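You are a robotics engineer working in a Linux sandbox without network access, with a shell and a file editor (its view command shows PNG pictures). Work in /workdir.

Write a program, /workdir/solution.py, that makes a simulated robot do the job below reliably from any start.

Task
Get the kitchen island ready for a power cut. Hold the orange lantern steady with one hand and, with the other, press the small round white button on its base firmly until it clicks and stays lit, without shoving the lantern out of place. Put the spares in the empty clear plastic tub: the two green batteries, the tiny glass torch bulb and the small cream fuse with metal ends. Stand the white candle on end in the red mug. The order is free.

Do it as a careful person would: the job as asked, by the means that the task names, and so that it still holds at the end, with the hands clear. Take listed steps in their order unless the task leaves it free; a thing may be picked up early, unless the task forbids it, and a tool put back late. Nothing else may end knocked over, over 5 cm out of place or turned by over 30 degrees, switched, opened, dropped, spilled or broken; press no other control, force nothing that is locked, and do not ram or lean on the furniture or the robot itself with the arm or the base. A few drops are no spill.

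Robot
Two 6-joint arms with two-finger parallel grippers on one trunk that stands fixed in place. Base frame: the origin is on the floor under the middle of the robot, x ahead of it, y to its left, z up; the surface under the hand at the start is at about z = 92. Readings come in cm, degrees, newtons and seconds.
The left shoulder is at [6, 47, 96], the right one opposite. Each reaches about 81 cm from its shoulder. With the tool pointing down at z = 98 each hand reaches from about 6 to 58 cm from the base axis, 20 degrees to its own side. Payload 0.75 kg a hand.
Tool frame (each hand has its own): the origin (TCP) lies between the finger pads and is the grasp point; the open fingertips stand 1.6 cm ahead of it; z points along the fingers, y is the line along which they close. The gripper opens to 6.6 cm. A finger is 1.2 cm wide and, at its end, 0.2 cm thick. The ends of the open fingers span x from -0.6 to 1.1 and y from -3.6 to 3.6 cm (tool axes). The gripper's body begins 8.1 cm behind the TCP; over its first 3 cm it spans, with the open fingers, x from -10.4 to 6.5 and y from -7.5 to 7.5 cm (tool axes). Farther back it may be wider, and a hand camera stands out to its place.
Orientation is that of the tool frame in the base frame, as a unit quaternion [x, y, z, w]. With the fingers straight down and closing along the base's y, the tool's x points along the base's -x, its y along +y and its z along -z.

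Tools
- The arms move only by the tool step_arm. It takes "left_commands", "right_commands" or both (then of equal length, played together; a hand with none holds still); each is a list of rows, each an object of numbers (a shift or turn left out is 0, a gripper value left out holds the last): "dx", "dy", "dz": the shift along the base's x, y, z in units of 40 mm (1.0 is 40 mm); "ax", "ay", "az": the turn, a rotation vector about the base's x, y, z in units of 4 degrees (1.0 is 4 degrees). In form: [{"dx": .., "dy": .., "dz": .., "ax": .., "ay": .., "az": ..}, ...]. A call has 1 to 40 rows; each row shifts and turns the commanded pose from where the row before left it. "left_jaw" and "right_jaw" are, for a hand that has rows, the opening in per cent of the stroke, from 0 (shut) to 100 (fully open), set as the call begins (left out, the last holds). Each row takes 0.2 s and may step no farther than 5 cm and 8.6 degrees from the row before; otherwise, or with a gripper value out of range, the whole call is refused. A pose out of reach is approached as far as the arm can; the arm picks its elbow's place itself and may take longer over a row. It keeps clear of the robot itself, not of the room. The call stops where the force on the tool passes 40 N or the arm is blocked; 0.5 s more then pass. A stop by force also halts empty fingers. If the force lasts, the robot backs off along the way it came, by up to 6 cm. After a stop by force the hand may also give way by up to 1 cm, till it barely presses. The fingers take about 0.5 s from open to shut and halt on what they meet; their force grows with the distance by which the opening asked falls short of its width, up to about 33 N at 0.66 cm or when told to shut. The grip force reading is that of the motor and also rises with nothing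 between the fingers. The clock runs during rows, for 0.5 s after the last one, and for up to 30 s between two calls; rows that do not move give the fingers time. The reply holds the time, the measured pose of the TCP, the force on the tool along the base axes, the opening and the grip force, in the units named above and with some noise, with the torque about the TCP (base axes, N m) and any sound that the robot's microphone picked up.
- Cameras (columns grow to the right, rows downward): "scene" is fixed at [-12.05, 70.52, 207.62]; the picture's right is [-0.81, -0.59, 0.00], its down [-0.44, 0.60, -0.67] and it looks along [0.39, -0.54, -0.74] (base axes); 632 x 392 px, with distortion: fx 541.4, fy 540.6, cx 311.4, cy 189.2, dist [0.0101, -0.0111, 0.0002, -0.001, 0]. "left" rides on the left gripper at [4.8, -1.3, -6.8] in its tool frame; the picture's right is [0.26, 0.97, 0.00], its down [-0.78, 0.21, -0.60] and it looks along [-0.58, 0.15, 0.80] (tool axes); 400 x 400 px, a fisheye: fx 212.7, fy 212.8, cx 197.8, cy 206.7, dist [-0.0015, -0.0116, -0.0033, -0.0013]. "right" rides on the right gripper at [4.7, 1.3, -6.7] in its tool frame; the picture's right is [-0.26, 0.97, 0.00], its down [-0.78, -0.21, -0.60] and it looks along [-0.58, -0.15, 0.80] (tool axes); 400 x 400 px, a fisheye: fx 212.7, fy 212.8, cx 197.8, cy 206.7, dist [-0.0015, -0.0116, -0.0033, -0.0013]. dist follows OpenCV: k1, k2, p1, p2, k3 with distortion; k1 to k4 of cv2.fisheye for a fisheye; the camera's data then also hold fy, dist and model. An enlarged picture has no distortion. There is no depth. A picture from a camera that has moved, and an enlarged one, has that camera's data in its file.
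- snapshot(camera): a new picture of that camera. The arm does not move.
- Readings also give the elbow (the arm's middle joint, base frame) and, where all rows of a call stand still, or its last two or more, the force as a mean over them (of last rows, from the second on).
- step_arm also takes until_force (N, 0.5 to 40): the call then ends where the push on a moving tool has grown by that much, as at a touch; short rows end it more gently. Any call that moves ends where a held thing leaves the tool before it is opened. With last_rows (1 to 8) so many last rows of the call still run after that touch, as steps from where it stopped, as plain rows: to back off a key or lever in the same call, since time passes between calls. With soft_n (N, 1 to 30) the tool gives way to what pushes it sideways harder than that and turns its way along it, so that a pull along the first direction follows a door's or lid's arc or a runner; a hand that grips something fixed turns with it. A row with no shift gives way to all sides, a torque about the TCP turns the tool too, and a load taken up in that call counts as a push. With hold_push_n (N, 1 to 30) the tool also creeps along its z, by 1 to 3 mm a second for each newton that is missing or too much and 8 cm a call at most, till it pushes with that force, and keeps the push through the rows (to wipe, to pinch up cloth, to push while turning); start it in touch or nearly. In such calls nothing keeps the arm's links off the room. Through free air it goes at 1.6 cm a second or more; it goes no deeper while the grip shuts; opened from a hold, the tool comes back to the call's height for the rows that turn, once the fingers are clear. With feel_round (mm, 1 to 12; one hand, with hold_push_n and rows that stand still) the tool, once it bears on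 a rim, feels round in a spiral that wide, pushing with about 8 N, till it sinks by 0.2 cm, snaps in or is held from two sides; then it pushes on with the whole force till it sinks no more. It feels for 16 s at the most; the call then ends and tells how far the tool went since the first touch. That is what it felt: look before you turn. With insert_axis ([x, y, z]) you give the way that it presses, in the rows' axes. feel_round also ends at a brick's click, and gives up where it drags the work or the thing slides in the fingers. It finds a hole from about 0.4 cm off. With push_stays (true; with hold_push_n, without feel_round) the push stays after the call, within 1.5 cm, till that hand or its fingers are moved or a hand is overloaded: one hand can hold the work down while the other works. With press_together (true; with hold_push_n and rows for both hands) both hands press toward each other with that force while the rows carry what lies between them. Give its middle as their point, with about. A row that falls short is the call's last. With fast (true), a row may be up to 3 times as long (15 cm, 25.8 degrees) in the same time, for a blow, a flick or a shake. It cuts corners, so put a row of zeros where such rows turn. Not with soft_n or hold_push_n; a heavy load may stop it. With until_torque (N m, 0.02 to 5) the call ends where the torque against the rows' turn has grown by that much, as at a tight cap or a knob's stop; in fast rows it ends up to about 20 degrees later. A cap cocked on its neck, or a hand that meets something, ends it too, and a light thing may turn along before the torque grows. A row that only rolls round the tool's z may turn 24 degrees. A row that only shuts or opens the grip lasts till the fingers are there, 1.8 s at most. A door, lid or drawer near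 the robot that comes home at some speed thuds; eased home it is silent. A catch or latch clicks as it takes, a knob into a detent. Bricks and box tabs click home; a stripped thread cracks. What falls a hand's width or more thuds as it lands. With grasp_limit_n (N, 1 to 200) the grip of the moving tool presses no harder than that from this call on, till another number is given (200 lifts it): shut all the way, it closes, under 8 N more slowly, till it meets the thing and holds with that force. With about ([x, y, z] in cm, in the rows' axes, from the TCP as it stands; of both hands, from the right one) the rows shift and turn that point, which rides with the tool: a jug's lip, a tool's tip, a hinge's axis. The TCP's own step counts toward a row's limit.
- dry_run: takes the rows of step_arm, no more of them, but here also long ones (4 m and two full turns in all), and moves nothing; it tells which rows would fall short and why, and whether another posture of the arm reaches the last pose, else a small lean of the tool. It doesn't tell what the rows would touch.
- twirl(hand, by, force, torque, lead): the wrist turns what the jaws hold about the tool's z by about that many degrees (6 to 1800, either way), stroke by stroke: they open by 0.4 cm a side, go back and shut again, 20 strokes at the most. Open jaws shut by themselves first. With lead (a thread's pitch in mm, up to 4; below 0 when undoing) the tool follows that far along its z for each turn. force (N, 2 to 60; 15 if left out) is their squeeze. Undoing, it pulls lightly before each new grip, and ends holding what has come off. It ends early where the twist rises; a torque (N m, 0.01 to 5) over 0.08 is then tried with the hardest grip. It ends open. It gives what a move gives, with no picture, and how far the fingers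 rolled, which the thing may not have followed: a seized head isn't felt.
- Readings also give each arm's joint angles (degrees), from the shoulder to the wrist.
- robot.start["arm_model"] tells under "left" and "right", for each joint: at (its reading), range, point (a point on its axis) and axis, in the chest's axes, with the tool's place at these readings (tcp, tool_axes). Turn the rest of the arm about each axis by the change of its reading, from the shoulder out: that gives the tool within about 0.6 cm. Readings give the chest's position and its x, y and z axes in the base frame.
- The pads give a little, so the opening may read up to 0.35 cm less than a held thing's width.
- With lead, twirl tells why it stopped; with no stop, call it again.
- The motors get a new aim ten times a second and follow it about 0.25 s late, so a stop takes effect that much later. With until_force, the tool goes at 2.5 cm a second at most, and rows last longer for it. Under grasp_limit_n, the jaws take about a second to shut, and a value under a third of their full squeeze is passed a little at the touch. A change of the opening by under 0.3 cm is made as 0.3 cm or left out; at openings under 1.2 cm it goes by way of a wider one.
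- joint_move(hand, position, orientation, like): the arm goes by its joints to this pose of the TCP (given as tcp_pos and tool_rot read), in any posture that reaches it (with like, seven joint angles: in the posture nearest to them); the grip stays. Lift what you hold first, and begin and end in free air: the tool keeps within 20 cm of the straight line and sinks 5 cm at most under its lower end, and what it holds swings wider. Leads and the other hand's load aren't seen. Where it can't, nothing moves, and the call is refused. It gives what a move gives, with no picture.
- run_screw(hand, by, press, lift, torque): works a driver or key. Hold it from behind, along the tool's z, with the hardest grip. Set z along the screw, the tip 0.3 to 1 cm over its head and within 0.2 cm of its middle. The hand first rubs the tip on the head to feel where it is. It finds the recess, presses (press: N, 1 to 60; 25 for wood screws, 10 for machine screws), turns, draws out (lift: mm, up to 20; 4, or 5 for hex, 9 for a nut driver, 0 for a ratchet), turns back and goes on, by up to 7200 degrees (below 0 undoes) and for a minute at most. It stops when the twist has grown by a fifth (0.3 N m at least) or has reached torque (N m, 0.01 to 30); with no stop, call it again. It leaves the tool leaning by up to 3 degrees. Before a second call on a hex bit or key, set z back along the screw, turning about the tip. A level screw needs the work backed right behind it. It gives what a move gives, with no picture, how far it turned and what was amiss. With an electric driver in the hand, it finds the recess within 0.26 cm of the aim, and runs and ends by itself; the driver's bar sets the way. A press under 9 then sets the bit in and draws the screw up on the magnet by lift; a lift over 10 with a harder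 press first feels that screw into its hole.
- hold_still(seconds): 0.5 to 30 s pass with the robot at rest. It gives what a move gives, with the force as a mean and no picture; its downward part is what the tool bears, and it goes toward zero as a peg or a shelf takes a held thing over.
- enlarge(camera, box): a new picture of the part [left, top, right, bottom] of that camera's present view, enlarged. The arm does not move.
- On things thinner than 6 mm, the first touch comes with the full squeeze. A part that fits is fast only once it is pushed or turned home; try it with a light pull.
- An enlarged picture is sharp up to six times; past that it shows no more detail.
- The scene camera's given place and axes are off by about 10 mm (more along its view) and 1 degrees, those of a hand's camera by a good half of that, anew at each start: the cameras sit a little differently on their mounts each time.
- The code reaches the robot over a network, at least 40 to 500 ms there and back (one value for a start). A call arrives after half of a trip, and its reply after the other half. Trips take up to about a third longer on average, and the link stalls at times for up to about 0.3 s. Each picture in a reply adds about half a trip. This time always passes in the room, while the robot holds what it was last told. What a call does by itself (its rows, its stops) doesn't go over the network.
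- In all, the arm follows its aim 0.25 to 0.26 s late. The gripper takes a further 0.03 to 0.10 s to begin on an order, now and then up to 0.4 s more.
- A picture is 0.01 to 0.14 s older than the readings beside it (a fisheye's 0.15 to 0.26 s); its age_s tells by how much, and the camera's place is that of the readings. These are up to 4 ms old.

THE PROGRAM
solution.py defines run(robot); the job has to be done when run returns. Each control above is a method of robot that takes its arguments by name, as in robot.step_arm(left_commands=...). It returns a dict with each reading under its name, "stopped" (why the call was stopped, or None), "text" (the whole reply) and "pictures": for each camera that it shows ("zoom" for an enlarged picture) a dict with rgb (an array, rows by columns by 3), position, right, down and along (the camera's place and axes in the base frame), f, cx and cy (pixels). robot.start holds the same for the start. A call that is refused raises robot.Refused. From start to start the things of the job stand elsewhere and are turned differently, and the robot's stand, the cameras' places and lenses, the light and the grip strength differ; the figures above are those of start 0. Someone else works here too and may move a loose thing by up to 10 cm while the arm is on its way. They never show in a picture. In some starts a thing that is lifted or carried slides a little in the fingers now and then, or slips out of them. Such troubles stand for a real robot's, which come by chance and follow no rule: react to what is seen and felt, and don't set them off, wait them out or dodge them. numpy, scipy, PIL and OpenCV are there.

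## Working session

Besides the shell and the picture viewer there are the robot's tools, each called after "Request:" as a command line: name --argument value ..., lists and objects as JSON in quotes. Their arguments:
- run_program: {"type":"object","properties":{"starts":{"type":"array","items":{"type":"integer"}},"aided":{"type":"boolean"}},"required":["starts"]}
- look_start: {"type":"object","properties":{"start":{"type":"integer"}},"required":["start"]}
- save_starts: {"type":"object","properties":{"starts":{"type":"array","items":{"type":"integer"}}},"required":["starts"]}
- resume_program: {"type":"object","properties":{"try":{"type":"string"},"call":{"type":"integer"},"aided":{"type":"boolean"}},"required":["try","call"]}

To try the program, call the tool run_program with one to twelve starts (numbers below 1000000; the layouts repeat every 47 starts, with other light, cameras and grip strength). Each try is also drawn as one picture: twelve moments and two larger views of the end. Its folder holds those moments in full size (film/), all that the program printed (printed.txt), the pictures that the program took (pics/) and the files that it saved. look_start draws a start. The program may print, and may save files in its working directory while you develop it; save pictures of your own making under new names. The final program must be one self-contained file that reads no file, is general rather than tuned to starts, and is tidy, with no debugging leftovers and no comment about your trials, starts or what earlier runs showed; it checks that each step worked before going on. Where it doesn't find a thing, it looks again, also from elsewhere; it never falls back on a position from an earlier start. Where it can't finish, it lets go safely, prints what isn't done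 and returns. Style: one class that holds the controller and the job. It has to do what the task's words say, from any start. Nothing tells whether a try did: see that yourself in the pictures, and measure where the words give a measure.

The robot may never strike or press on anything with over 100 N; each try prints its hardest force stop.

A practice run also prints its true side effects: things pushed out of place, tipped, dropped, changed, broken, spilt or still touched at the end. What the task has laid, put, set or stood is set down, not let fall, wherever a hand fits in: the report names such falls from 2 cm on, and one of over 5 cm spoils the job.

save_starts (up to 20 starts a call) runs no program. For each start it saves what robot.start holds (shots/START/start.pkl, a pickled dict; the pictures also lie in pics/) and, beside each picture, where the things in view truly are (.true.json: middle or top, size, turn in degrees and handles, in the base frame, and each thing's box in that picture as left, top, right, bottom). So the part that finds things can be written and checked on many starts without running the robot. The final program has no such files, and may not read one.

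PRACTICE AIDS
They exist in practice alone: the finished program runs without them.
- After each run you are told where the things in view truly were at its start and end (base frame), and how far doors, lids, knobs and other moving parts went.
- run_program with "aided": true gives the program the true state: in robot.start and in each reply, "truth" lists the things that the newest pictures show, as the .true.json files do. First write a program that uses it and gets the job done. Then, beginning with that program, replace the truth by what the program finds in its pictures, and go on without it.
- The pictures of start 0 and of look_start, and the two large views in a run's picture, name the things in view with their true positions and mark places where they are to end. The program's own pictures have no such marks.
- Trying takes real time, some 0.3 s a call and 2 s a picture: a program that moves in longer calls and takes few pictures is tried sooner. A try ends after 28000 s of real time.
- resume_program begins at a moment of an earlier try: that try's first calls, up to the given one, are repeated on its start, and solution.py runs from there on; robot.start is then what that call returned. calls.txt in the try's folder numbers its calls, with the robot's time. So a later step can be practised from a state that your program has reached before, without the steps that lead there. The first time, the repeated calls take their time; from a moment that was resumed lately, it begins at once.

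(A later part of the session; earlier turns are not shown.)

Request:
run_program --starts '[189,190,191,192,193,194,195,196,197,199,200,202]' --aided true

```text
start 189: the program ran to its end; ended at 522 s after 250 calls; force stops 0; side effects: none; picture: runs/027_start189/film.png
truly, at the start (base frame, cm): wind-up lantern middle [55.0, -3.0, 105.4], turned -120.0 degrees; torch battery middle [46.6, 47.3, 95.0], turned -43.0 degrees; food tub middle [54.3, 19.5, 95.5], turned 102.0 degrees; torch battery middle [54.9, 49.6, 95.0], turned 149.0 degrees; cartridge fuse middle [42.0, 35.3, 92.7], turned 51.0 degrees; household candle middle [42.4, -0.4, 93.0], turned -170.0 degrees; red mug middle [54.1, -24.4, 96.5], turned -20.0 degrees; island gadget cupboard right drawer middle [51.8, -46.6, 76.8], slid to 0.0 (shut 0.0, open 30.0)
truly, at the end (base frame, cm): wind-up lantern middle [55.1, -3.1, 105.4], turned -120.0 degrees; lantern switch middle [49.6, 0.1, 96.5], slid to -0.0 (shut 0.0, open 0.4); torch battery middle [56.7, 20.6, 95.4], turned -87.0 degrees; food tub middle [54.6, 19.5, 95.5], turned 102.0 degrees; torch battery middle [52.9, 19.7, 95.4], turned 78.0 degrees; torch bulb middle [57.4, 16.5, 93.0], turned 155.0 degrees; cartridge fuse middle [53.8, 16.0, 93.1], turned 92.0 degrees; household candle middle [52.5, -24.5, 100.6], turned -100.0 degrees; red mug middle [54.1, -24.4, 96.5], turned -20.0 degrees
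truly, parts that move: island gadget cupboard right drawer slides from 0 (shut) to 300 (open) mm: 0 at the start, 0 to 0 on the way, 0 at the end; lantern switch slides from 0 (shut) to 4 (open) mm: -0 at the start, -0 to 4 on the way, -0 at the end; island bowl cupboard right drawer slides from 0 (shut) to 300 (open) mm: 0 at the start, 0 to 0 on the way, 0 at the end; lantern crank turns from 0 (shut) to 360 (open) degrees: 0 at the start, 0 to 0.1 on the way, 0.1 at the end; island gadget cupboard left drawer slides from 0 (shut) to 300 (open) mm: 0 at the start, 0 to 0 on the way, 0 at the end

start 190: the program ran to its end; ended at 634 s after 338 calls; force stops 0; side effects: none; picture: runs/027_start190/film.png
truly, at the start (base frame, cm): wind-up lantern middle [48.9, -12.1, 105.4], turned 57.0 degrees; lantern switch middle [54.2, -15.5, 96.5], slid to -0.0 (shut 0.0, open 0.4); torch battery middle [37.4, 9.3, 95.0], turned 55.0 degrees; food tub middle [51.9, 11.5, 95.5], turned -15.0 degrees; torch battery middle [46.3, 26.6, 95.0], turned 151.0 degrees; torch bulb middle [32.5, 3.8, 92.6], turned 120.0 degrees; cartridge fuse middle [35.8, 25.5, 92.7], turned 93.0 degrees; household candle middle [36.0, -22.0, 93.0], turned 180.0 degrees; red mug middle [43.0, -38.3, 96.5], turned -28.0 degrees; sugar cane stick middle [59.2, 48.0, 93.4], turned -176.0 degrees; sugar cane stick middle [62.8, 48.0, 93.4], turned -4.0 degrees; juice glass middle [62.0, 30.0, 96.8], turned 90.0 degrees; juice glass middle [62.0, -28.0, 96.8], turned 90.0 degrees; sugar cane stick middle [66.8, 48.0, 93.4], turned -4.0 degrees; fried plantain piece middle [67.6, -48.4, 93.9], turned 90.0 degrees; fried plantain piece middle [67.6, -43.6, 93.9], turned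 90.0 degrees
truly, at the end (base frame, cm): wind-up lantern middle [48.3, -11.7, 105.4], turned 59.0 degrees; lantern switch middle [53.7, -15.0, 96.5], slid to -0.0 (shut 0.0, open 0.4); torch battery middle [51.0, 14.2, 95.4], turned 26.0 degrees; food tub middle [51.8, 11.5, 95.5], turned -15.0 degrees; torch battery middle [49.9, 9.5, 95.4], turned 126.0 degrees; torch bulb middle [53.4, 8.4, 93.0], turned 157.0 degrees; cartridge fuse middle [54.5, 12.2, 93.1], turned -170.0 degrees; household candle middle [41.9, -36.7, 100.6], turned -141.0 degrees; red mug middle [43.0, -38.3, 96.5], turned -28.0 degrees; sugar cane stick middle [59.2, 48.0, 93.4], turned -176.0 degrees
truly, parts that move: lantern switch slides from 0 (shut) to 4 (open) mm: -0 at the start, -0 to 4 on the way, -0 at the end; island gadget cupboard right drawer slides from 0 (shut) to 300 (open) mm: 0 at the start, 0 to 0 on the way, 0 at the end; lantern crank turns from 0 (shut) to 360 (open) degrees: 0 at the start, -0.9 to 0 on the way, -0.9 at the end; island bowl cupboard right drawer slides from 0 (shut) to 300 (open) mm: 0 at the start, 0 to 0 on the way, 0 at the end; island gadget cupboard left drawer slides from 0 (shut) to 300 (open) mm: 0 at the start, 0 to 0 on the way, 0 at the end; citrus press lever turns from 0 (shut) to 80 (open) degrees: -0 at the start, -0 to -0 on the way, -0 at the end

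start 191: the program ran to its end; ended at 617 s after 306 calls; force stops 0; side effects: none; picture: runs/027_start191/film.png
truly, at the start (base frame, cm): wind-up lantern middle [55.7, -4.0, 105.4], turned 176.0 degrees; lantern switch middle [56.2, 2.3, 96.5], slid to -0.0 (shut 0.0, open 0.4); torch battery middle [45.4, 40.9, 95.0], turned -134.0 degrees; food tub middle [54.9, 15.6, 95.5], turned -31.0 degrees; torch battery middle [50.8, 31.3, 95.0], turned 123.0 degrees; torch bulb middle [40.9, 15.1, 92.6], turned 180.0 degrees; cartridge fuse middle [36.3, 19.5, 92.7], turned -25.0 degrees; household candle middle [43.5, -20.3, 93.0], turned 71.0 degrees; red mug middle [49.7, -31.7, 96.5], turned 167.0 degrees; lantern crank middle [46.8, -3.3, 95.5], turned to 0.0 degrees (shut 0.0, open 360.0)
truly, at the end (base frame, cm): wind-up lantern middle [56.1, -4.3, 105.4], turned 172.0 degrees; lantern switch middle [56.9, 2.0, 96.5], slid to -0.0 (shut 0.0, open 0.4); torch battery middle [55.4, 13.0, 94.7], turned 140.0 degrees; food tub middle [55.3, 15.2, 95.5], turned -31.0 degrees; torch battery middle [52.2, 15.4, 95.4], turned 52.0 degrees; torch bulb middle [60.0, 14.7, 93.0], turned 4.0 degrees; household candle middle [51.8, -32.4, 100.6], turned -11.0 degrees; red mug middle [49.7, -31.7, 96.5], turned 167.0 degrees
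truly, parts that move: lantern switch slides from 0 (shut) to 4 (open) mm: -0 at the start, -0 to 4 on the way, -0 at the end; lantern crank turns from 0 (shut) to 360 (open) degrees: 0 at the start, -1.5 to 0 on the way, -1.4 at the end; island bowl cupboard right drawer slides from 0 (shut) to 300 (open) mm: 0 at the start, 0 to 0 on the way, 0 at the end; island gadget cupboard left drawer slides from 0 (shut) to 300 (open) mm: 0 at the start, 0 to 0 on the way, 0 at the end; island gadget cupboard right drawer slides from 0 (shut) to 300 (open) mm: 0 at the start, 0 to 0 on the way, 0 at the end; citrus press lever turns from 0 (shut) to 80 (open) degrees: -0 at the start, -0 to -0 on the way, -0 at the end

start 192: the program ran to its end; ended at 628 s after 311 calls; force stops 0; side effects: none; picture: runs/027_start192/film.png
truly, at the start (base frame, cm): wind-up lantern middle [48.1, -21.1, 105.4], turned 67.0 degrees; lantern switch middle [53.9, -23.6, 96.5], slid to -0.0 (shut 0.0, open 0.4); torch battery middle [36.6, 23.7, 95.0], turned -20.0 degrees; food tub middle [52.3, 9.0, 95.5], turned 0.0 degrees; torch battery middle [44.9, 37.2, 95.0], turned -37.0 degrees; torch bulb middle [33.9, -2.1, 92.6], turned -145.0 degrees; cartridge fuse middle [32.9, 11.6, 92.7], turned -102.0 degrees; household candle middle [33.6, -20.3, 93.0], turned 157.0 degrees; red mug middle [43.8, -39.0, 96.5], turned 107.0 degrees; lantern crank middle [51.6, -12.9, 95.5], turned to 0.0 degrees (shut 0.0, open 360.0); sugar cane stick middle [59.2, 48.0, 93.4], turned -176.0 degrees; sugar cane stick middle [62.8, 48.0, 93.4], turned -4.0 degrees; juice glass middle [62.0, 30.0, 96.8], turned 90.0 degrees; juice glass middle [63.0, -5.0, 96.8], turned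 90.0 degrees
truly, at the end (base frame, cm): wind-up lantern middle [48.4, -20.6, 105.4], turned 66.0 degrees; lantern switch middle [54.2, -23.2, 96.5], slid to -0.0 (shut 0.0, open 0.4); torch battery middle [54.1, 10.4, 95.4], turned 109.0 degrees; food tub middle [52.1, 9.0, 95.5], turned 0.0 degrees; torch battery middle [49.0, 7.5, 95.4], turned -100.0 degrees; torch bulb middle [52.1, 5.1, 93.0], turned -112.0 degrees; cartridge fuse middle [54.0, 7.6, 93.1], turned -104.0 degrees; household candle middle [44.1, -40.5, 100.6], turned -131.0 degrees; red mug middle [43.8, -39.0, 96.5], turned 107.0 degrees; sugar cane stick middle [59.2, 48.0, 93.4], turned -176.0 degrees
truly, parts that move: lantern switch slides from 0 (shut) to 4 (open) mm: -0 at the start, -0 to 4 on the way, -0 at the end; lantern crank turns from 0 (shut) to 360 (open) degrees: 0 at the start, 0 to 0 on the way, -0 at the end; island bowl cupboard left drawer slides from 0 (shut) to 300 (open) mm: 0 at the start, 0 to 0 on the way, 0 at the end; cane mill crank turns from 0 (shut) to 360 (open) degrees: -0 at the start, -0 to -0 on the way, -0 at the end; island gadget cupboard left drawer slides from 0 (shut) to 300 (open) mm: 0 at the start, 0 to 0 on the way, 0 at the end; island bowl cupboard right drawer slides from 0 (shut) to 300 (open) mm: 0 at the start, 0 to 0 on the way, 0 at the end

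start 193: the program ran to its end; ended at 459 s after 235 calls; force stops 0; side effects: none; picture: runs/027_start193/film.png
truly, at the start (base frame, cm): wind-up lantern middle [50.2, 7.1, 105.4], turned -100.0 degrees; lantern switch middle [43.9, 8.2, 96.5], slid to -0.0 (shut 0.0, open 0.4); torch battery middle [39.3, 42.9, 95.0], turned 106.0 degrees; food tub middle [54.6, 30.9, 95.5], turned 1.0 degrees; torch battery middle [45.3, 43.3, 95.0], turned 118.0 degrees; torch bulb middle [57.2, 17.9, 92.6], turned -115.0 degrees; cartridge fuse middle [38.2, 34.9, 92.7], turned -45.0 degrees; household candle middle [38.7, -11.3, 93.0], turned -155.0 degrees; red mug middle [44.6, -29.8, 96.5], turned -123.0 degrees; lantern crank middle [48.7, -1.7, 95.5], turned to 0.0 degrees (shut 0.0, open 360.0); island gadget cupboard right drawer middle [51.8, -46.6, 76.8], slid to 0.0 (shut 0.0, open 30.0)
truly, at the end (base frame, cm): wind-up lantern middle [50.3, 7.1, 105.4], turned -100.0 degrees; lantern switch middle [44.0, 8.3, 96.5], slid to -0.0 (shut 0.0, open 0.4); torch battery middle [54.2, 28.6, 95.4], turned 43.0 degrees; food tub middle [54.6, 30.9, 95.5], turned 1.0 degrees; torch battery middle [53.8, 33.3, 95.4], turned 101.0 degrees; cartridge fuse middle [57.8, 29.9, 93.1], turned -5.0 degrees; household candle middle [45.9, -28.8, 100.6], turned -143.0 degrees; red mug middle [44.6, -29.8, 96.5], turned -123.0 degrees
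truly, parts that move: lantern switch slides from 0 (shut) to 4 (open) mm: -0 at the start, -0 to 4 on the way, -0 at the end; lantern crank turns from 0 (shut) to 360 (open) degrees: 0 at the start, 0 to 0 on the way, -0 at the end; island gadget cupboard right drawer slides from 0 (shut) to 300 (open) mm: 0 at the start, 0 to 0 on the way, 0 at the end; island gadget cupboard left drawer slides from 0 (shut) to 300 (open) mm: 0 at the start, 0 to 0 on the way, 0 at the end; island bowl cupboard right drawer slides from 0 (shut) to 300 (open) mm: 0 at the start, 0 to 0 on the way, 0 at the end

start 194: the program ran to its end; ended at 495 s after 268 calls; force stops 0; side effects: none; picture: runs/027_start194/film.png
truly, at the start (base frame, cm): wind-up lantern middle [64.3, -9.8, 105.4], turned -77.0 degrees; torch battery middle [48.2, 37.2, 95.0], turned -35.0 degrees; food tub middle [66.2, 15.0, 95.5], turned -98.0 degrees; torch battery middle [58.4, 25.6, 95.0], turned 72.0 degrees; torch bulb middle [53.5, 13.8, 92.6], turned -117.0 degrees; cartridge fuse middle [55.4, 20.6, 92.7], turned 92.0 degrees; household candle middle [52.1, -10.1, 93.0], turned -174.0 degrees; red mug middle [61.6, -42.6, 96.5], turned -76.0 degrees
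truly, at the end (base frame, cm): wind-up lantern middle [64.3, -9.8, 105.4], turned -77.0 degrees; lantern switch middle [58.1, -11.2, 96.5], slid to -0.0 (shut 0.0, open 0.4); torch battery middle [63.8, 14.3, 95.4], turned -69.0 degrees; food tub middle [66.2, 15.0, 95.5], turned -98.0 degrees; torch battery middle [67.8, 16.8, 95.4], turned 120.0 degrees; torch bulb middle [69.9, 13.8, 93.0], turned -96.0 degrees; cartridge fuse middle [67.8, 10.8, 93.1], turned -106.0 degrees; household candle middle [61.4, -40.3, 100.6], turned -140.0 degrees; red mug middle [61.6, -42.6, 96.5], turned -76.0 degrees
truly, parts that move: lantern switch slides from 0 (shut) to 4 (open) mm: -0 at the start, -0 to 3.9 on the way, -0 at the end; island bowl cupboard right drawer slides from 0 (shut) to 300 (open) mm: 0 at the start, 0 to 0 on the way, 0 at the end; island gadget cupboard right drawer slides from 0 (shut) to 300 (open) mm: 0 at the start, 0 to 0 on the way, 0 at the end; island gadget cupboard left drawer slides from 0 (shut) to 300 (open) mm: 0 at the start, 0 to 0 on the way, 0 at the end; lantern crank turns from 0 (shut) to 360 (open) degrees: 0 at the start, 0 to 0 on the way, 0 at the end; kitchen scale tare button slides from 0 (shut) to 2 (open) mm: -0 at the start, -0 to -0 on the way, -0 at the end

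start 195: the program ran to its end; ended at 454 s after 251 calls; force stops 0; side effects: none; picture: runs/027_start195/film.png
truly, at the start (base frame, cm): wind-up lantern middle [61.2, 9.0, 105.4], turned 178.0 degrees; lantern switch middle [61.4, 15.3, 96.5], slid to -0.0 (shut 0.0, open 0.4); torch battery middle [42.7, 43.4, 95.0], turned -31.0 degrees; food tub middle [55.0, 33.9, 95.5], turned -169.0 degrees; torch battery middle [62.0, 55.8, 95.0], turned 142.0 degrees; torch bulb middle [50.9, 23.9, 92.6], turned 26.0 degrees; cartridge fuse middle [52.7, 44.2, 92.7], turned -69.0 degrees; household candle middle [46.1, -9.7, 93.0], turned 22.0 degrees; red mug middle [59.5, -22.9, 96.5], turned 102.0 degrees; lantern crank middle [52.3, 9.3, 95.5], turned to 0.0 degrees (shut 0.0, open 360.0)
truly, at the end (base frame, cm): wind-up lantern middle [61.2, 9.0, 105.4], turned 178.0 degrees; lantern switch middle [61.4, 15.4, 96.5], slid to -0.0 (shut 0.0, open 0.4); torch battery middle [51.3, 34.1, 95.4], turned -39.0 degrees; food tub middle [54.8, 34.4, 95.5], turned -166.0 degrees; torch battery middle [55.4, 34.5, 95.4], turned 122.0 degrees; cartridge fuse middle [57.4, 32.2, 93.1], turned -35.0 degrees; household candle middle [60.0, -24.5, 100.6], turned -3.0 degrees; red mug middle [59.5, -22.9, 96.5], turned 102.0 degrees
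truly, parts that move: lantern switch slides from 0 (shut) to 4 (open) mm: -0 at the start, -0 to 4 on the way, -0 at the end; lantern crank turns from 0 (shut) to 360 (open) degrees: 0 at the start, 0 to 0 on the way, 0 at the end; island gadget cupboard left drawer slides from 0 (shut) to 300 (open) mm: 0 at the start, 0 to 0 on the way, 0 at the end; island gadget cupboard right drawer slides from 0 (shut) to 300 (open) mm: 0 at the start, 0 to 0 on the way, 0 at the end; island bowl cupboard right drawer slides from 0 (shut) to 300 (open) mm: 0 at the start, 0 to 0 on the way, 0 at the end

start 196: the program ran to its end; ended at 811 s after 462 calls; force stops 0; side effects: red mug tipped; red mug was pushed out of place; picture: runs/027_start196/film.png
truly, at the start (base frame, cm): wind-up lantern middle [54.9, -1.0, 105.4], turned 3.0 degrees; lantern switch middle [55.2, -7.3, 96.5], slid to -0.0 (shut 0.0, open 0.4); torch battery middle [49.9, 42.7, 95.0], turned -66.0 degrees; food tub middle [50.8, 26.7, 95.5], turned 107.0 degrees; torch battery middle [64.7, 34.6, 95.0], turned -62.0 degrees; torch bulb middle [41.1, 14.8, 92.6], turned 75.0 degrees; cartridge fuse middle [51.5, 15.4, 92.7], turned 1.0 degrees; household candle middle [49.5, -25.9, 93.0], turned 16.0 degrees; red mug middle [61.8, -34.1, 96.5], turned 53.0 degrees
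truly, at the end (base frame, cm): wind-up lantern middle [54.8, -1.1, 105.4], turned 4.0 degrees; lantern switch middle [55.2, -7.4, 96.5], slid to -0.0 (shut 0.0, open 0.4); torch battery middle [60.9, 27.8, 95.4], turned 14.0 degrees; food tub middle [58.0, 26.5, 95.5], turned 109.0 degrees; torch battery middle [56.5, 27.1, 95.4], turned -69.0 degrees; household candle middle [49.2, -32.5, 93.0], turned -173.0 degrees; red mug middle [66.9, -28.3, 95.0], turned 141.0 degrees
truly, parts that move: lantern switch slides from 0 (shut) to 4 (open) mm: -0 at the start, -0 to 4 on the way, -0 at the end; lantern crank turns from 0 (shut) to 360 (open) degrees: 0 at the start, 0 to 0 on the way, -0 at the end; island gadget cupboard right drawer slides from 0 (shut) to 300 (open) mm: 0 at the start, 0 to 0 on the way, 0 at the end; island gadget cupboard left drawer slides from 0 (shut) to 300 (open) mm: 0 at the start, 0 to 0 on the way, 0 at the end; island bowl cupboard right drawer slides from 0 (shut) to 300 (open) mm: 0 at the start, 0 to 0 on the way, 0 at the end; kitchen scale tare button slides from 0 (shut) to 2 (open) mm: -0 at the start, -0 to -0 on the way, -0 at the end; citrus press lever turns from 0 (shut) to 80 (open) degrees: -0 at the start, -0 to -0 on the way, -0 at the end

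start 197: the program ran to its end; ended at 470 s after 283 calls; force stops 0; side effects: none; picture: runs/027_start197/film.png
truly, at the start (base frame, cm): wind-up lantern middle [57.8, -8.6, 105.4], turned 4.0 degrees; lantern switch middle [58.2, -14.9, 96.5], slid to -0.0 (shut 0.0, open 0.4); torch battery middle [56.4, 30.4, 95.0], turned 172.0 degrees; food tub middle [62.9, 18.5, 95.5], turned -1.0 degrees; torch battery middle [52.5, 42.9, 95.0], turned -72.0 degrees; torch bulb middle [52.1, 25.0, 92.6], turned 25.0 degrees; cartridge fuse middle [42.5, 34.1, 92.7], turned 49.0 degrees; household candle middle [46.7, -6.8, 93.0], turned -177.0 degrees; red mug middle [44.4, -31.7, 96.5], turned -165.0 degrees
truly, at the end (base frame, cm): wind-up lantern middle [58.6, -9.9, 105.4], turned -23.0 degrees; lantern switch middle [56.1, -15.8, 96.5], slid to -0.0 (shut 0.0, open 0.4); torch battery middle [65.5, 20.5, 95.4], turned 151.0 degrees; food tub middle [62.8, 18.7, 95.5], turned -4.0 degrees; torch battery middle [61.1, 20.5, 95.4], turned -174.0 degrees; cartridge fuse middle [65.2, 18.1, 93.1], turned 73.0 degrees; household candle middle [46.2, -31.2, 100.6], turned -138.0 degrees; red mug middle [44.4, -31.7, 96.5], turned -165.0 degrees
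truly, parts that move: lantern switch slides from 0 (shut) to 4 (open) mm: -0 at the start, -0 to 4 on the way, -0 at the end; island bowl cupboard right drawer slides from 0 (shut) to 300 (open) mm: 0 at the start, 0 to 0 on the way, 0 at the end; lantern crank turns from 0 (shut) to 360 (open) degrees: 0 at the start, 0 to 0.5 on the way, 0.5 at the end; island gadget cupboard right drawer slides from 0 (shut) to 300 (open) mm: 0 at the start, 0 to 0 on the way, 0 at the end; island gadget cupboard left drawer slides from 0 (shut) to 300 (open) mm: 0 at the start, 0 to 0 on the way, 0 at the end

start 199: the program ran to its end; ended at 102 s after 81 calls; force stops 0; side effects: none; picture: runs/027_start199/film.png
truly, at the start (base frame, cm): wind-up lantern middle [55.1, -4.6, 105.4], turned -174.0 degrees; lantern switch middle [54.4, 1.7, 96.5], slid to -0.0 (shut 0.0, open 0.4); torch battery middle [39.6, 40.2, 95.0], turned 127.0 degrees; food tub middle [57.6, 27.0, 95.5], turned -3.0 degrees; torch battery middle [48.9, 49.4, 95.0], turned -168.0 degrees; torch bulb middle [47.4, 8.7, 92.6], turned -69.0 degrees; cartridge fuse middle [46.5, 27.9, 92.7], turned 27.0 degrees; household candle middle [40.2, -9.3, 93.0], turned -12.0 degrees; red mug middle [54.4, -29.3, 96.5], turned 108.0 degrees; lantern crank middle [46.3, -5.6, 95.5], turned to 0.0 degrees (shut 0.0, open 360.0); island gadget cupboard right drawer middle [51.8, -46.6, 76.8], slid to 0.0 (shut 0.0, open 30.0)
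truly, at the end (base frame, cm): wind-up lantern middle [55.1, -4.6, 105.4], turned -174.0 degrees; lantern switch middle [54.4, 1.7, 96.5], slid to -0.0 (shut 0.0, open 0.4); torch battery middle [39.6, 40.2, 95.0], turned 127.0 degrees; food tub middle [57.6, 27.0, 95.5], turned -3.0 degrees; torch battery middle [48.9, 49.4, 95.0], turned -168.0 degrees; torch bulb middle [47.4, 8.7, 92.6], turned -69.0 degrees; household candle middle [40.2, -9.3, 93.0], turned -12.0 degrees; red mug middle [54.4, -29.3, 96.5], turned 108.0 degrees; juice glass middle [67.0, 45.0, 96.8], turned 90.0 degrees; coconut piece middle [68.7, 29.7, 93.1], turned 105.0 degrees; island bowl cupboard right drawer middle [51.8, 35.4, 76.8], slid to 0.0 (shut 0.0, open 30.0); coconut piece middle [68.7, 24.3, 93.1], turned 96.0 degrees; prep dish middle [71.0, 27.0, 93.2], turned 90.0 degrees; coconut piece middle [73.3, 29.7, 93.1], turned 87.0 degrees; sugar cane stick middle [64.2, 63.0, 93.4], turned -176.0 degrees; coconut piece middle [73.3, 24.3, 93.1], turned 78.0 degrees
truly, parts that move: lantern switch slides from 0 (shut) to 4 (open) mm: -0 at the start, -0 to -0 on the way, -0 at the end; lantern crank turns from 0 (shut) to 360 (open) degrees: 0 at the start, 0 to 0 on the way, 0 at the end; island gadget cupboard right drawer slides from 0 (shut) to 300 (open) mm: 0 at the start, 0 to 0 on the way, 0 at the end; island bowl cupboard right drawer slides from 0 (shut) to 300 (open) mm: 0 at the start, 0 to 0 on the way, 0 at the end

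start 200: the program ran to its end; ended at 509 s after 277 calls; force stops 0; side effects: none; picture: runs/027_start200/film.png
truly, at the start (base frame, cm): wind-up lantern middle [48.6, -18.8, 105.4], turned 138.0 degrees; lantern switch middle [52.8, -14.1, 96.5], slid to -0.0 (shut 0.0, open 0.4); torch battery middle [43.4, 16.7, 95.0], turned 179.0 degrees; food tub middle [51.3, -1.9, 95.5], turned -9.0 degrees; torch battery middle [52.6, 15.9, 95.0], turned 98.0 degrees; torch bulb middle [36.4, -10.3, 92.6], turned -85.0 degrees; cartridge fuse middle [36.8, 1.6, 92.7], turned -67.0 degrees; household candle middle [37.0, -35.3, 93.0], turned 130.0 degrees; red mug middle [37.9, -50.5, 96.5], turned 77.0 degrees; lantern crank middle [42.0, -12.9, 95.5], turned to 0.0 degrees (shut 0.0, open 360.0); sugar cane stick middle [59.2, 38.0, 93.4], turned -176.0 degrees; sugar cane stick middle [62.8, 38.0, 93.4], turned -4.0 degrees; juice glass middle [63.0, -15.0, 96.8], turned 90.0 degrees; juice glass middle [65.0, 60.0, 96.8], turned 90.0 degrees; juice glass middle [62.0, -38.0, 96.8], turned 90.0 degrees
truly, at the end (base frame, cm): wind-up lantern middle [48.5, -18.5, 105.4], turned 139.0 degrees; lantern switch middle [52.7, -13.7, 96.5], slid to -0.0 (shut 0.0, open 0.4); torch battery middle [49.4, -2.8, 95.4], turned 118.0 degrees; food tub middle [51.8, -1.5, 95.5], turned -8.0 degrees; torch battery middle [49.3, 1.5, 95.4], turned 42.0 degrees; cartridge fuse middle [54.1, -2.7, 93.1], turned 152.0 degrees; household candle middle [37.7, -52.2, 100.6], turned -164.0 degrees; red mug middle [37.9, -50.5, 96.5], turned 77.0 degrees; sugar cane stick middle [59.2, 38.0, 93.4], turned -176.0 degrees; juice glass middle [62.0,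 -38.0, 96.8], turned 90.0 degrees
truly, parts that move: lantern switch slides from 0 (shut) to 4 (open) mm: -0 at the start, -0 to 4 on the way, -0 at the end; lantern crank turns from 0 (shut) to 360 (open) degrees: 0 at the start, -0.6 to 0 on the way, -0.5 at the end; island bowl cupboard left drawer slides from 0 (shut) to 300 (open) mm: 0 at the start, 0 to 0 on the way, 0 at the end; cane mill crank turns from 0 (shut) to 360 (open) degrees: -0 at the start, -0 to -0 on the way, -0 at the end; island bowl cupboard right drawer slides from 0 (shut) to 300 (open) mm: 0 at the start, 0 to 0 on the way, 0 at the end; island gadget cupboard left drawer slides from 0 (shut) to 300 (open) mm: 0 at the start, 0 to 0 on the way, 0 at the end; island gadget cupboard right drawer slides from 0 (shut) to 300 (open) mm: 0 at the start, 0 to 0 on the way, 0 at the end

start 202: the program ran to its end; ended at 770 s after 380 calls; force stops 0; side effects: none; picture: runs/027_start202/film.png
truly, at the start (base frame, cm): wind-up lantern middle [58.0, -26.7, 105.4], turned 176.0 degrees; lantern switch middle [58.5, -20.4, 96.5], slid to -0.0 (shut 0.0, open 0.4); torch battery middle [49.9, 19.1, 95.0], turned 27.0 degrees; food tub middle [46.5, -9.9, 95.5], turned -105.0 degrees; torch battery middle [46.4, 26.1, 95.0], turned -146.0 degrees; torch bulb middle [38.8, 0.4, 92.6], turned 2.0 degrees; cartridge fuse middle [44.9, 10.8, 92.7], turned -89.0 degrees; household candle middle [35.1, -44.7, 93.0], turned 150.0 degrees; red mug middle [51.9, -56.6, 96.5], turned -94.0 degrees; sugar cane stick middle [59.2, 38.0, 93.4], turned -176.0 degrees; sugar cane stick middle [62.8, 38.0, 93.4], turned -4.0 degrees; juice glass middle [65.0, 60.0, 96.8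], turned 90.0 degrees
truly, at the end (base frame, cm): wind-up lantern middle [57.4, -25.3, 105.4], turned 158.0 degrees; lantern switch middle [59.8, -19.4, 96.5], slid to -0.0 (shut 0.0, open 0.4); torch battery middle [46.1, -8.5, 95.4], turned 36.0 degrees; food tub middle [47.0, -10.7, 95.5], turned -100.0 degrees; torch battery middle [45.5, -13.7, 95.4], turned -106.0 degrees; cartridge fuse middle [49.3, -12.1, 93.1], turned -179.0 degrees; household candle middle [52.4, -54.9, 100.6], turned -141.0 degrees; red mug middle [51.9, -56.6, 96.5], turned -94.0 degrees; lantern crank middle [49.2, -22.0, 95.5], turned to 0.7 degrees (shut 0.0, open 360.0); sugar cane stick middle [59.2, 38.0, 93.4], turned -176.0 degrees; juice glass middle [62.0, -38.0, 96.8], turned 90.0 degrees
truly, parts that move: lantern switch slides from 0 (shut) to 4 (open) mm: -0 at the start, -0 to 4 on the way, -0 at the end; lantern crank turns from 0 (shut) to 360 (open) degrees: 0 at the start, 0 to 0.8 on the way, 0.7 at the end; island bowl cupboard left drawer slides from 0 (shut) to 300 (open) mm: 0 at the start, 0 to 0 on the way, 0 at the end; cane mill crank turns from 0 (shut) to 360 (open) degrees: -0 at the start, -0 to -0 on the way, -0 at the end; island bowl cupboard right drawer slides from 0 (shut) to 300 (open) mm: 0 at the start, 0 to 0 on the way, 0 at the end; island gadget cupboard left drawer slides from 0 (shut) to 300 (open) mm: 0 at the start, 0 to 0 on the way, 0 at the end; island gadget cupboard right drawer slides from 0 (shut) to 300 (open) mm: 0 at the start, 0 to 0 on the way, 0 at the end; kitchen scale tare button slides from 0 (shut) to 2 (open) mm: -0 at the start, -0 to -0 on the way, -0 at the end
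```

```bash
cd /workdir; cat runs/027_start199/log.txt | cut -c1-200 | tail -20; echo ======; sed -n '/deliver candle mug/,$p' runs/027_start196/log.txt | cut -c1-190 | head -90
```

```text
  26     33s SETBACK the left camera does not show the fingertips
  26     33s recover
  55     69s SETBACK the left camera does not show the fingertips
  65     74s detect lantern ('lantern(54.8,-4.5,0.0,-173)', 0.74, 'err(-0.3,0.1,1) z13.4 t0')
  81    102s SETBACK the left camera does not show the fingertips
Not done: put the fuse in the tub; put the bulb in the tub; put one battery in the tub; put the other battery in the tub; stand the candle in the mug; light the lantern.
real time 274 cpu 16
======
 161    313s deliver candle mug
 161    313s  check_delivery mug
 161    313s  pick candle .
 161    313s   find_wick candle
 163    319s    confirm candle(48.5,-25.9,0.0,105) -> candle(48.5,-25.9,0.0,105) 0.86 reg err(-1.0,0.0,-1) z1.0 t0
 166    322s    confirm candle(48.5,-25.9,0.0,105) -> candle(48.5,-25.9,0.0,105) 0.73 reg err(-1.0,0.0,-1) z1.0 t0
 167    322s    confirm candle(48.5,-25.9,0.0,105) -> candle(48.5,-26.1,0.0,106) 0.90 reg err(-1.0,-0.2,-0) z1.0 t0
      wick 0.691
      wick 0.012
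 167    322s   plan left 0 grasps -> mug None
 167    322s   plan right 1289 grasps -> mug 3.4 at [ 59.78 -34.65   8.6 ] z [ 0.21  0.98 -0.  ] roll -0.01
 167    322s   take right candle *
 168    327s    jaw right 3.6 -> 3.6 F 0.0 tip [ 51.63 -33.27   6.49] z [-0.05 -0.2  -0.98] q [ 21.  30.  58. -10.  98.  46.]
 170    332s    confirm candle(48.5,-26.1,0.0,106) -> candle(48.5,-26.1,0.0,106) 0.72 reg err(-1.0,-0.2,-0) z1.0 t0
 172    334s    confirm candle(48.5,-26.1,0.0,106) -> candle(48.5,-26.1,0.0,105) 0.70 reg err(-1.0,-0.2,-1) z1.0 t0
 175    339s    jaw right 0 -> 1.96 F 32.2 tip [ 47.21 -20.9    0.12] z [ 0.02 -0.   -1.  ] q [ 33.  28.  74.  -1.  78. -72.]
 177    342s  put right mug
 177    342s   plan right 1 grasps -> mug 3.5 at [ 59.77 -34.65   8.6 ] z [ 0.2   0.98 -0.  ] roll -0.01
 180    350s   confirm mug(59.6,-35.7,0.0,52) -> mug(59.6,-35.7,0.0,52) 0.00 UNREG err(-1.1,-0.0,-1) z4.5 t0
 180    350s SETBACK the mug does not show where it was
 180    350s recover
 182    352s deliver candle mug
 185    356s  detect mug ('mug(66.7,-29.3,0.0,-113)', 0.54, 'err(-1.7,0.2,107) z3.0 t89')
 185    356s  check_delivery mug
 185    356s  put right mug
 185    356s   plan right 1 grasps -> mug 4.4 at [ 67.61 -29.79   8.6 ] z [ 0.89 -0.46 -0.  ] roll -0.01
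 188    364s   confirm mug(66.7,-29.3,0.0,-113) -> mug(67.2,-29.9,0.0,-116) 0.45 UNREG err(-1.2,-0.3,104) z3.0 t89
 192    370s SETBACK something is in the right hand's way
 192    370s recover
 195    375s deliver candle mug
 195    375s  check_delivery mug
 195    375s  put right mug
 195    375s   plan right 1 grasps -> mug 7.4 at [ 68.18 -30.35   8.6 ] z [ 0.89 -0.46 -0.  ] roll -0.01
 198    378s   confirm mug(67.2,-29.9,0.0,-116) -> mug(67.2,-29.9,0.0,-119) 0.47 UNREG err(-1.3,-0.4,101) z3.0 t89
 202    384s SETBACK something is in the right hand's way
 202    384s recover
 205    388s deliver candle mug
 205    388s  check_delivery mug
 205    388s  put right mug
 205    388s   plan right 1 grasps -> mug 13.4 at [ 68.16 -30.38   8.6 ] z [ 0.89 -0.45 -0.  ] roll -0.01
 208    392s   confirm mug(67.2,-29.9,0.0,-119) -> mug(67.1,-29.9,0.0,-120) 0.50 UNREG err(-1.4,-0.3,100) z3.0 t89
 212    398s SETBACK something is in the right hand's way
 212    398s recover
 215    402s deliver candle mug
 215    402s  check_delivery mug
 215    402s  put right mug
 215    402s   plan right 1 grasps -> mug 19.5 at [ 68.08 -30.36   8.6 ] z [ 0.89 -0.46 -0.  ] roll -0.01
 215    402s  put right worktop
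 215    402s   plan right 1 grasps -> worktop 4.7 at [ 48.68 -33.22   0.  ] z [-0.01  0.   -1.  ] roll -0.01
 224    420s   lowered [-0.02  0.1  -0.18] width 1.96
 224    420s   release right 3.1
 225    422s    jaw right 3.1 -> 3.11 F 0.0 tip [ 49.31 -38.47  -0.18] z [ 0.01  0.01 -1.  ] q [11. 19. 89.  1. 72. 94.]
 227    425s SETBACK the candle has to be gripped anew
 227    425s recover
 230    431s deliver candle mug
 230    431s  check_delivery mug
 230    431s  pick candle .
 230    431s   find_wick candle
 232    436s    confirm candle(48.7,-33.1,0.0,-84) -> candle(48.6,-33.1,0.0,-83) 0.74 reg err(-0.9,-0.2,-0) z1.0 t0
 235    442s    confirm candle(48.6,-33.1,0.0,-83) -> candle(48.4,-33.1,0.0,-84) 0.67 reg err(-1.1,-0.2,-1) z1.0 t0
 236    442s    confirm candle(48.4,-33.1,0.0,-84) -> candle(48.5,-32.8,0.0,-83) 0.84 reg err(-1.0,0.1,-0) z1.0 t0
      wick 0.516
      wick 0.008
 236    442s   plan left 0 grasps -> mug None
 236    442s   plan right 1263 grasps -> mug 3.8 at [ 68.18 -30.06   8.6 ] z [ 0.99 -0.16 -0.01] roll 0.00
 236    442s   take right candle *
 237    446s    jaw right 3.6 -> 3.53 F 0.2 tip [ 46.41 -27.42   6.37] z [ 0.07  0.25 -0.96] q [ 20.  11.  89.  13.  71. 127.]
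 239    448s    confirm candle(48.5,-32.8,0.0,-83) -> candle(48.5,-32.9,0.0,-84) 0.76 reg err(-1.0,0.0,-1) z1.0 t0
 241    450s    confirm candle(48.5,-32.9,0.0,-84) -> candle(48.5,-32.9,0.0,-84) 0.73 reg err(-1.0,0.0,-1) z1.0 t0
 243    454s    jaw right 0 -> 1.96 F 31.9 tip [ 49.17 -38.33   0.04] z [ 0.    0.01 -1.  ] q [11. 19. 89.  1. 73. 94.]
 245    458s  put right mug
 245    458s   plan right 1 grasps -> mug 3.7 at [ 68.13 -30.24   8.6 ] z [ 0.94 -0.33 -0.01] roll 0.00
 248    464s   confirm mug(67.1,-29.9,0.0,-120) -> mug(67.1,-29.9,0.0,-121) 0.50 UNREG err(-1.3,-0.3,98) z3.0 t89
 252    470s SETBACK something is in the right hand's way
 252    470s recover
 255    474s deliver candle mug
 255    474s  check_delivery mug
 255    474s  put right mug
 255    474s   plan right 1 grasps -> mug 8.0 at [ 68.11 -30.2    8.6 ] z [ 0.94 -0.33 -0.01] roll 0.00
 258    477s   confirm mug(67.1,-29.9,0.0,-121) -> mug(67.1,-30.0,0.0,-119) 0.49 UNREG err(-1.3,-0.4,100) z3.0 t89
 262    484s SETBACK something is in the right hand's way
 262    484s recover
 266    489s unload
 266    489s  put right worktop
 266    489s   plan right 1 grasps -> worktop 5.0 at [ 47.25 -30.63   0.  ] z [ 0.    0.01 -1.  ] roll 0.00
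 275    506s   lowered [ 0.1  -0.02 -0.13] width 1.96
 275    506s   release right 3.1
 276    508s    jaw right 3.1 -> 3.18 F 0.7 tip [ 47.51 -36.03  -0.14] z [ 0.02  0.   -1.  ] q [ 15.  16.  93.  -0.  70. 105.]
 279    512s recover
 282    518s light_lantern
```

```bash
cd /workdir; sed -n '/light_lantern/,$p' runs/027_start197/log.txt | grep -v "push \[" | cut -c1-200 | tail -60; echo =====;  sed -n '/restore_lantern/,$p' runs/027_start202/log.txt | cut -c1-200 | tail -40
```

```text
 248    434s SETBACK there is no way to move the lantern
 248    434s recover
 250    437s restore_lantern
 251    437s  detect lantern ('lantern(58.9,-10.5,0.0,-24)', 0.58, 'err(0.3,-0.6,-1) z13.4 t0')
 251    437s  see_lantern lantern(58.9,-10.5,0.0,-23) 0.58 err(0.3,-0.6,-0) z13.4 t0
 251    437s SETBACK there is no way to move the lantern
 251    437s recover
 253    440s restore_lantern
 254    440s  detect lantern ('lantern(58.8,-10.5,0.0,-24)', 0.58, 'err(0.2,-0.6,-1) z13.4 t0')
 254    440s  see_lantern lantern(58.8,-10.5,0.0,-23) 0.57 err(0.2,-0.6,-0) z13.4 t0
 254    440s SETBACK there is no way to move the lantern
 254    440s recover
 256    443s restore_lantern
 257    443s  detect lantern ('lantern(58.9,-10.5,0.0,-24)', 0.57, 'err(0.3,-0.6,-1) z13.4 t0')
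 257    443s  see_lantern lantern(58.8,-10.5,0.0,-24) 0.57 err(0.2,-0.6,-1) z13.4 t0
 257    443s SETBACK there is no way to move the lantern
 257    443s recover
 259    446s restore_lantern
 260    446s  detect lantern ('lantern(58.8,-10.5,0.0,-23)', 0.58, 'err(0.2,-0.6,-0) z13.4 t0')
 260    446s  see_lantern lantern(58.8,-10.5,0.0,-23) 0.58 err(0.2,-0.6,-0) z13.4 t0
 260    446s SETBACK there is no way to move the lantern
 260    446s recover
 262    448s restore_lantern
 263    448s  detect lantern ('lantern(58.8,-10.5,0.0,-24)', 0.57, 'err(0.2,-0.6,-1) z13.4 t0')
 263    448s  see_lantern lantern(58.8,-10.5,0.0,-24) 0.57 err(0.2,-0.6,-1) z13.4 t0
 263    448s SETBACK there is no way to move the lantern
 263    448s recover
 265    451s restore_lantern
 266    451s  detect lantern ('lantern(58.9,-10.5,0.0,-24)', 0.57, 'err(0.3,-0.6,-1) z13.4 t0')
 266    451s  see_lantern lantern(58.8,-10.5,0.0,-23) 0.57 err(0.2,-0.6,-0) z13.4 t0
 266    451s SETBACK there is no way to move the lantern
 266    451s recover
 268    454s restore_lantern
 269    454s  detect lantern ('lantern(58.8,-10.5,0.0,-24)', 0.57, 'err(0.2,-0.6,-1) z13.4 t0')
 269    454s  see_lantern lantern(58.8,-10.5,0.0,-24) 0.57 err(0.2,-0.6,-1) z13.4 t0
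 269    454s SETBACK there is no way to move the lantern
 269    454s recover
 271    458s restore_lantern
 272    458s  detect lantern ('lantern(58.8,-10.5,0.0,-24)', 0.58, 'err(0.2,-0.6,-1) z13.4 t0')
 272    458s  see_lantern lantern(58.9,-10.5,0.0,-24) 0.58 err(0.3,-0.6,-1) z13.4 t0
 272    458s SETBACK there is no way to move the lantern
 272    458s recover
 274    460s restore_lantern
 275    460s  detect lantern ('lantern(58.9,-10.5,0.0,-24)', 0.58, 'err(0.3,-0.6,-1) z13.4 t0')
 275    460s  see_lantern lantern(58.9,-10.5,0.0,-24) 0.57 err(0.3,-0.6,-1) z13.4 t0
 275    460s SETBACK there is no way to move the lantern
 275    460s recover
 277    463s restore_lantern
 278    463s  detect lantern ('lantern(58.9,-10.5,0.0,-24)', 0.58, 'err(0.3,-0.6,-1) z13.4 t0')
 278    463s  see_lantern lantern(58.9,-10.5,0.0,-24) 0.57 err(0.3,-0.6,-1) z13.4 t0
 278    463s SETBACK there is no way to move the lantern
 278    463s recover
 280    466s restore_lantern
 281    466s  detect lantern ('lantern(58.9,-10.5,0.0,-24)', 0.57, 'err(0.3,-0.6,-1) z13.4 t0')
 281    466s  see_lantern lantern(58.9,-10.5,0.0,-24) 0.57 err(0.3,-0.6,-1) z13.4 t0
 281    466s SETBACK there is no way to move the lantern
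 281    466s recover
 283    469s unload
Not done: put the lantern back as it stood.
real time 1187 cpu 63
=====
 347    700s restore_lantern
 348    700s  detect lantern ('lantern(45.6,-24.0,0.0,-130)', 0.48, 'err(0.1,0.4,1) z13.4 t0')
 348    700s  see_lantern lantern(45.6,-24.1,0.0,-130) 0.47 err(0.1,0.3,1) z13.4 t0
 348    700s  plan_stroke right 12/12 lift 2 cost 0.6 y_z 0.25
 348    700s  stroke lantern * *
 348    700s   take_handle right lantern *
 350    705s    detect lantern ('lantern(45.6,-24.1,0.0,-130)', 0.47, 'err(0.1,0.3,1) z13.4 t0')
 350    705s    see_lantern lantern(45.6,-24.1,0.0,-129) 0.45 err(0.1,0.3,2) z13.4 t0
 354    711s    jaw right 0 -> 0.96 F 33.2 tip [ 45.22 -24.94  25.95] z [ 0.53  0.76 -0.38] q [ 12. -14. 105.  60.  47. -53.]
 355    711s   take_handle seen lantern(45.4,-24.8,0.3,-131) 0.35 [([45.5, -24.4, 105.4], -131.0, 0), -0.0]
 358    715s   bear [0. 0. 6.] moved [-0.  0.  0.] F [10.3   1.08 -5.22] [([45.5, -24.4, 105.4], -131.0, 0), -0.0]
 368    753s   before set down [([57.5, -25.5, 106.2], 158.0, 0), -0.0] 0.96
 371    756s   bear [0. 0. 0.] moved [-0.05 -0.1  -0.04] F [17.55 15.68  7.05] [([57.3, -25.4, 105.4], 158.0, 0), -0.0]
 371    756s   release right 3.8
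 372    759s    jaw right 3.8 -> 3.76 F 0.0 tip [ 56.96 -25.21  25.87] z [ 0.89 -0.25 -0.38] q [ 40.  11.  75. -62.  60.  87.]
 376    763s   let_go_of_handle [([57.4, -25.3, 105.4], 158.0, 0), -0.0]
 378    767s  detect lantern None
 378    767s  see_lantern lantern(57.4,-25.0,0.0,159) 0.58 err(0.0,0.3,1) z13.4 t0
 378    767s recover
 380    770s unload
The job is done.
real time 1755 cpu 116
```

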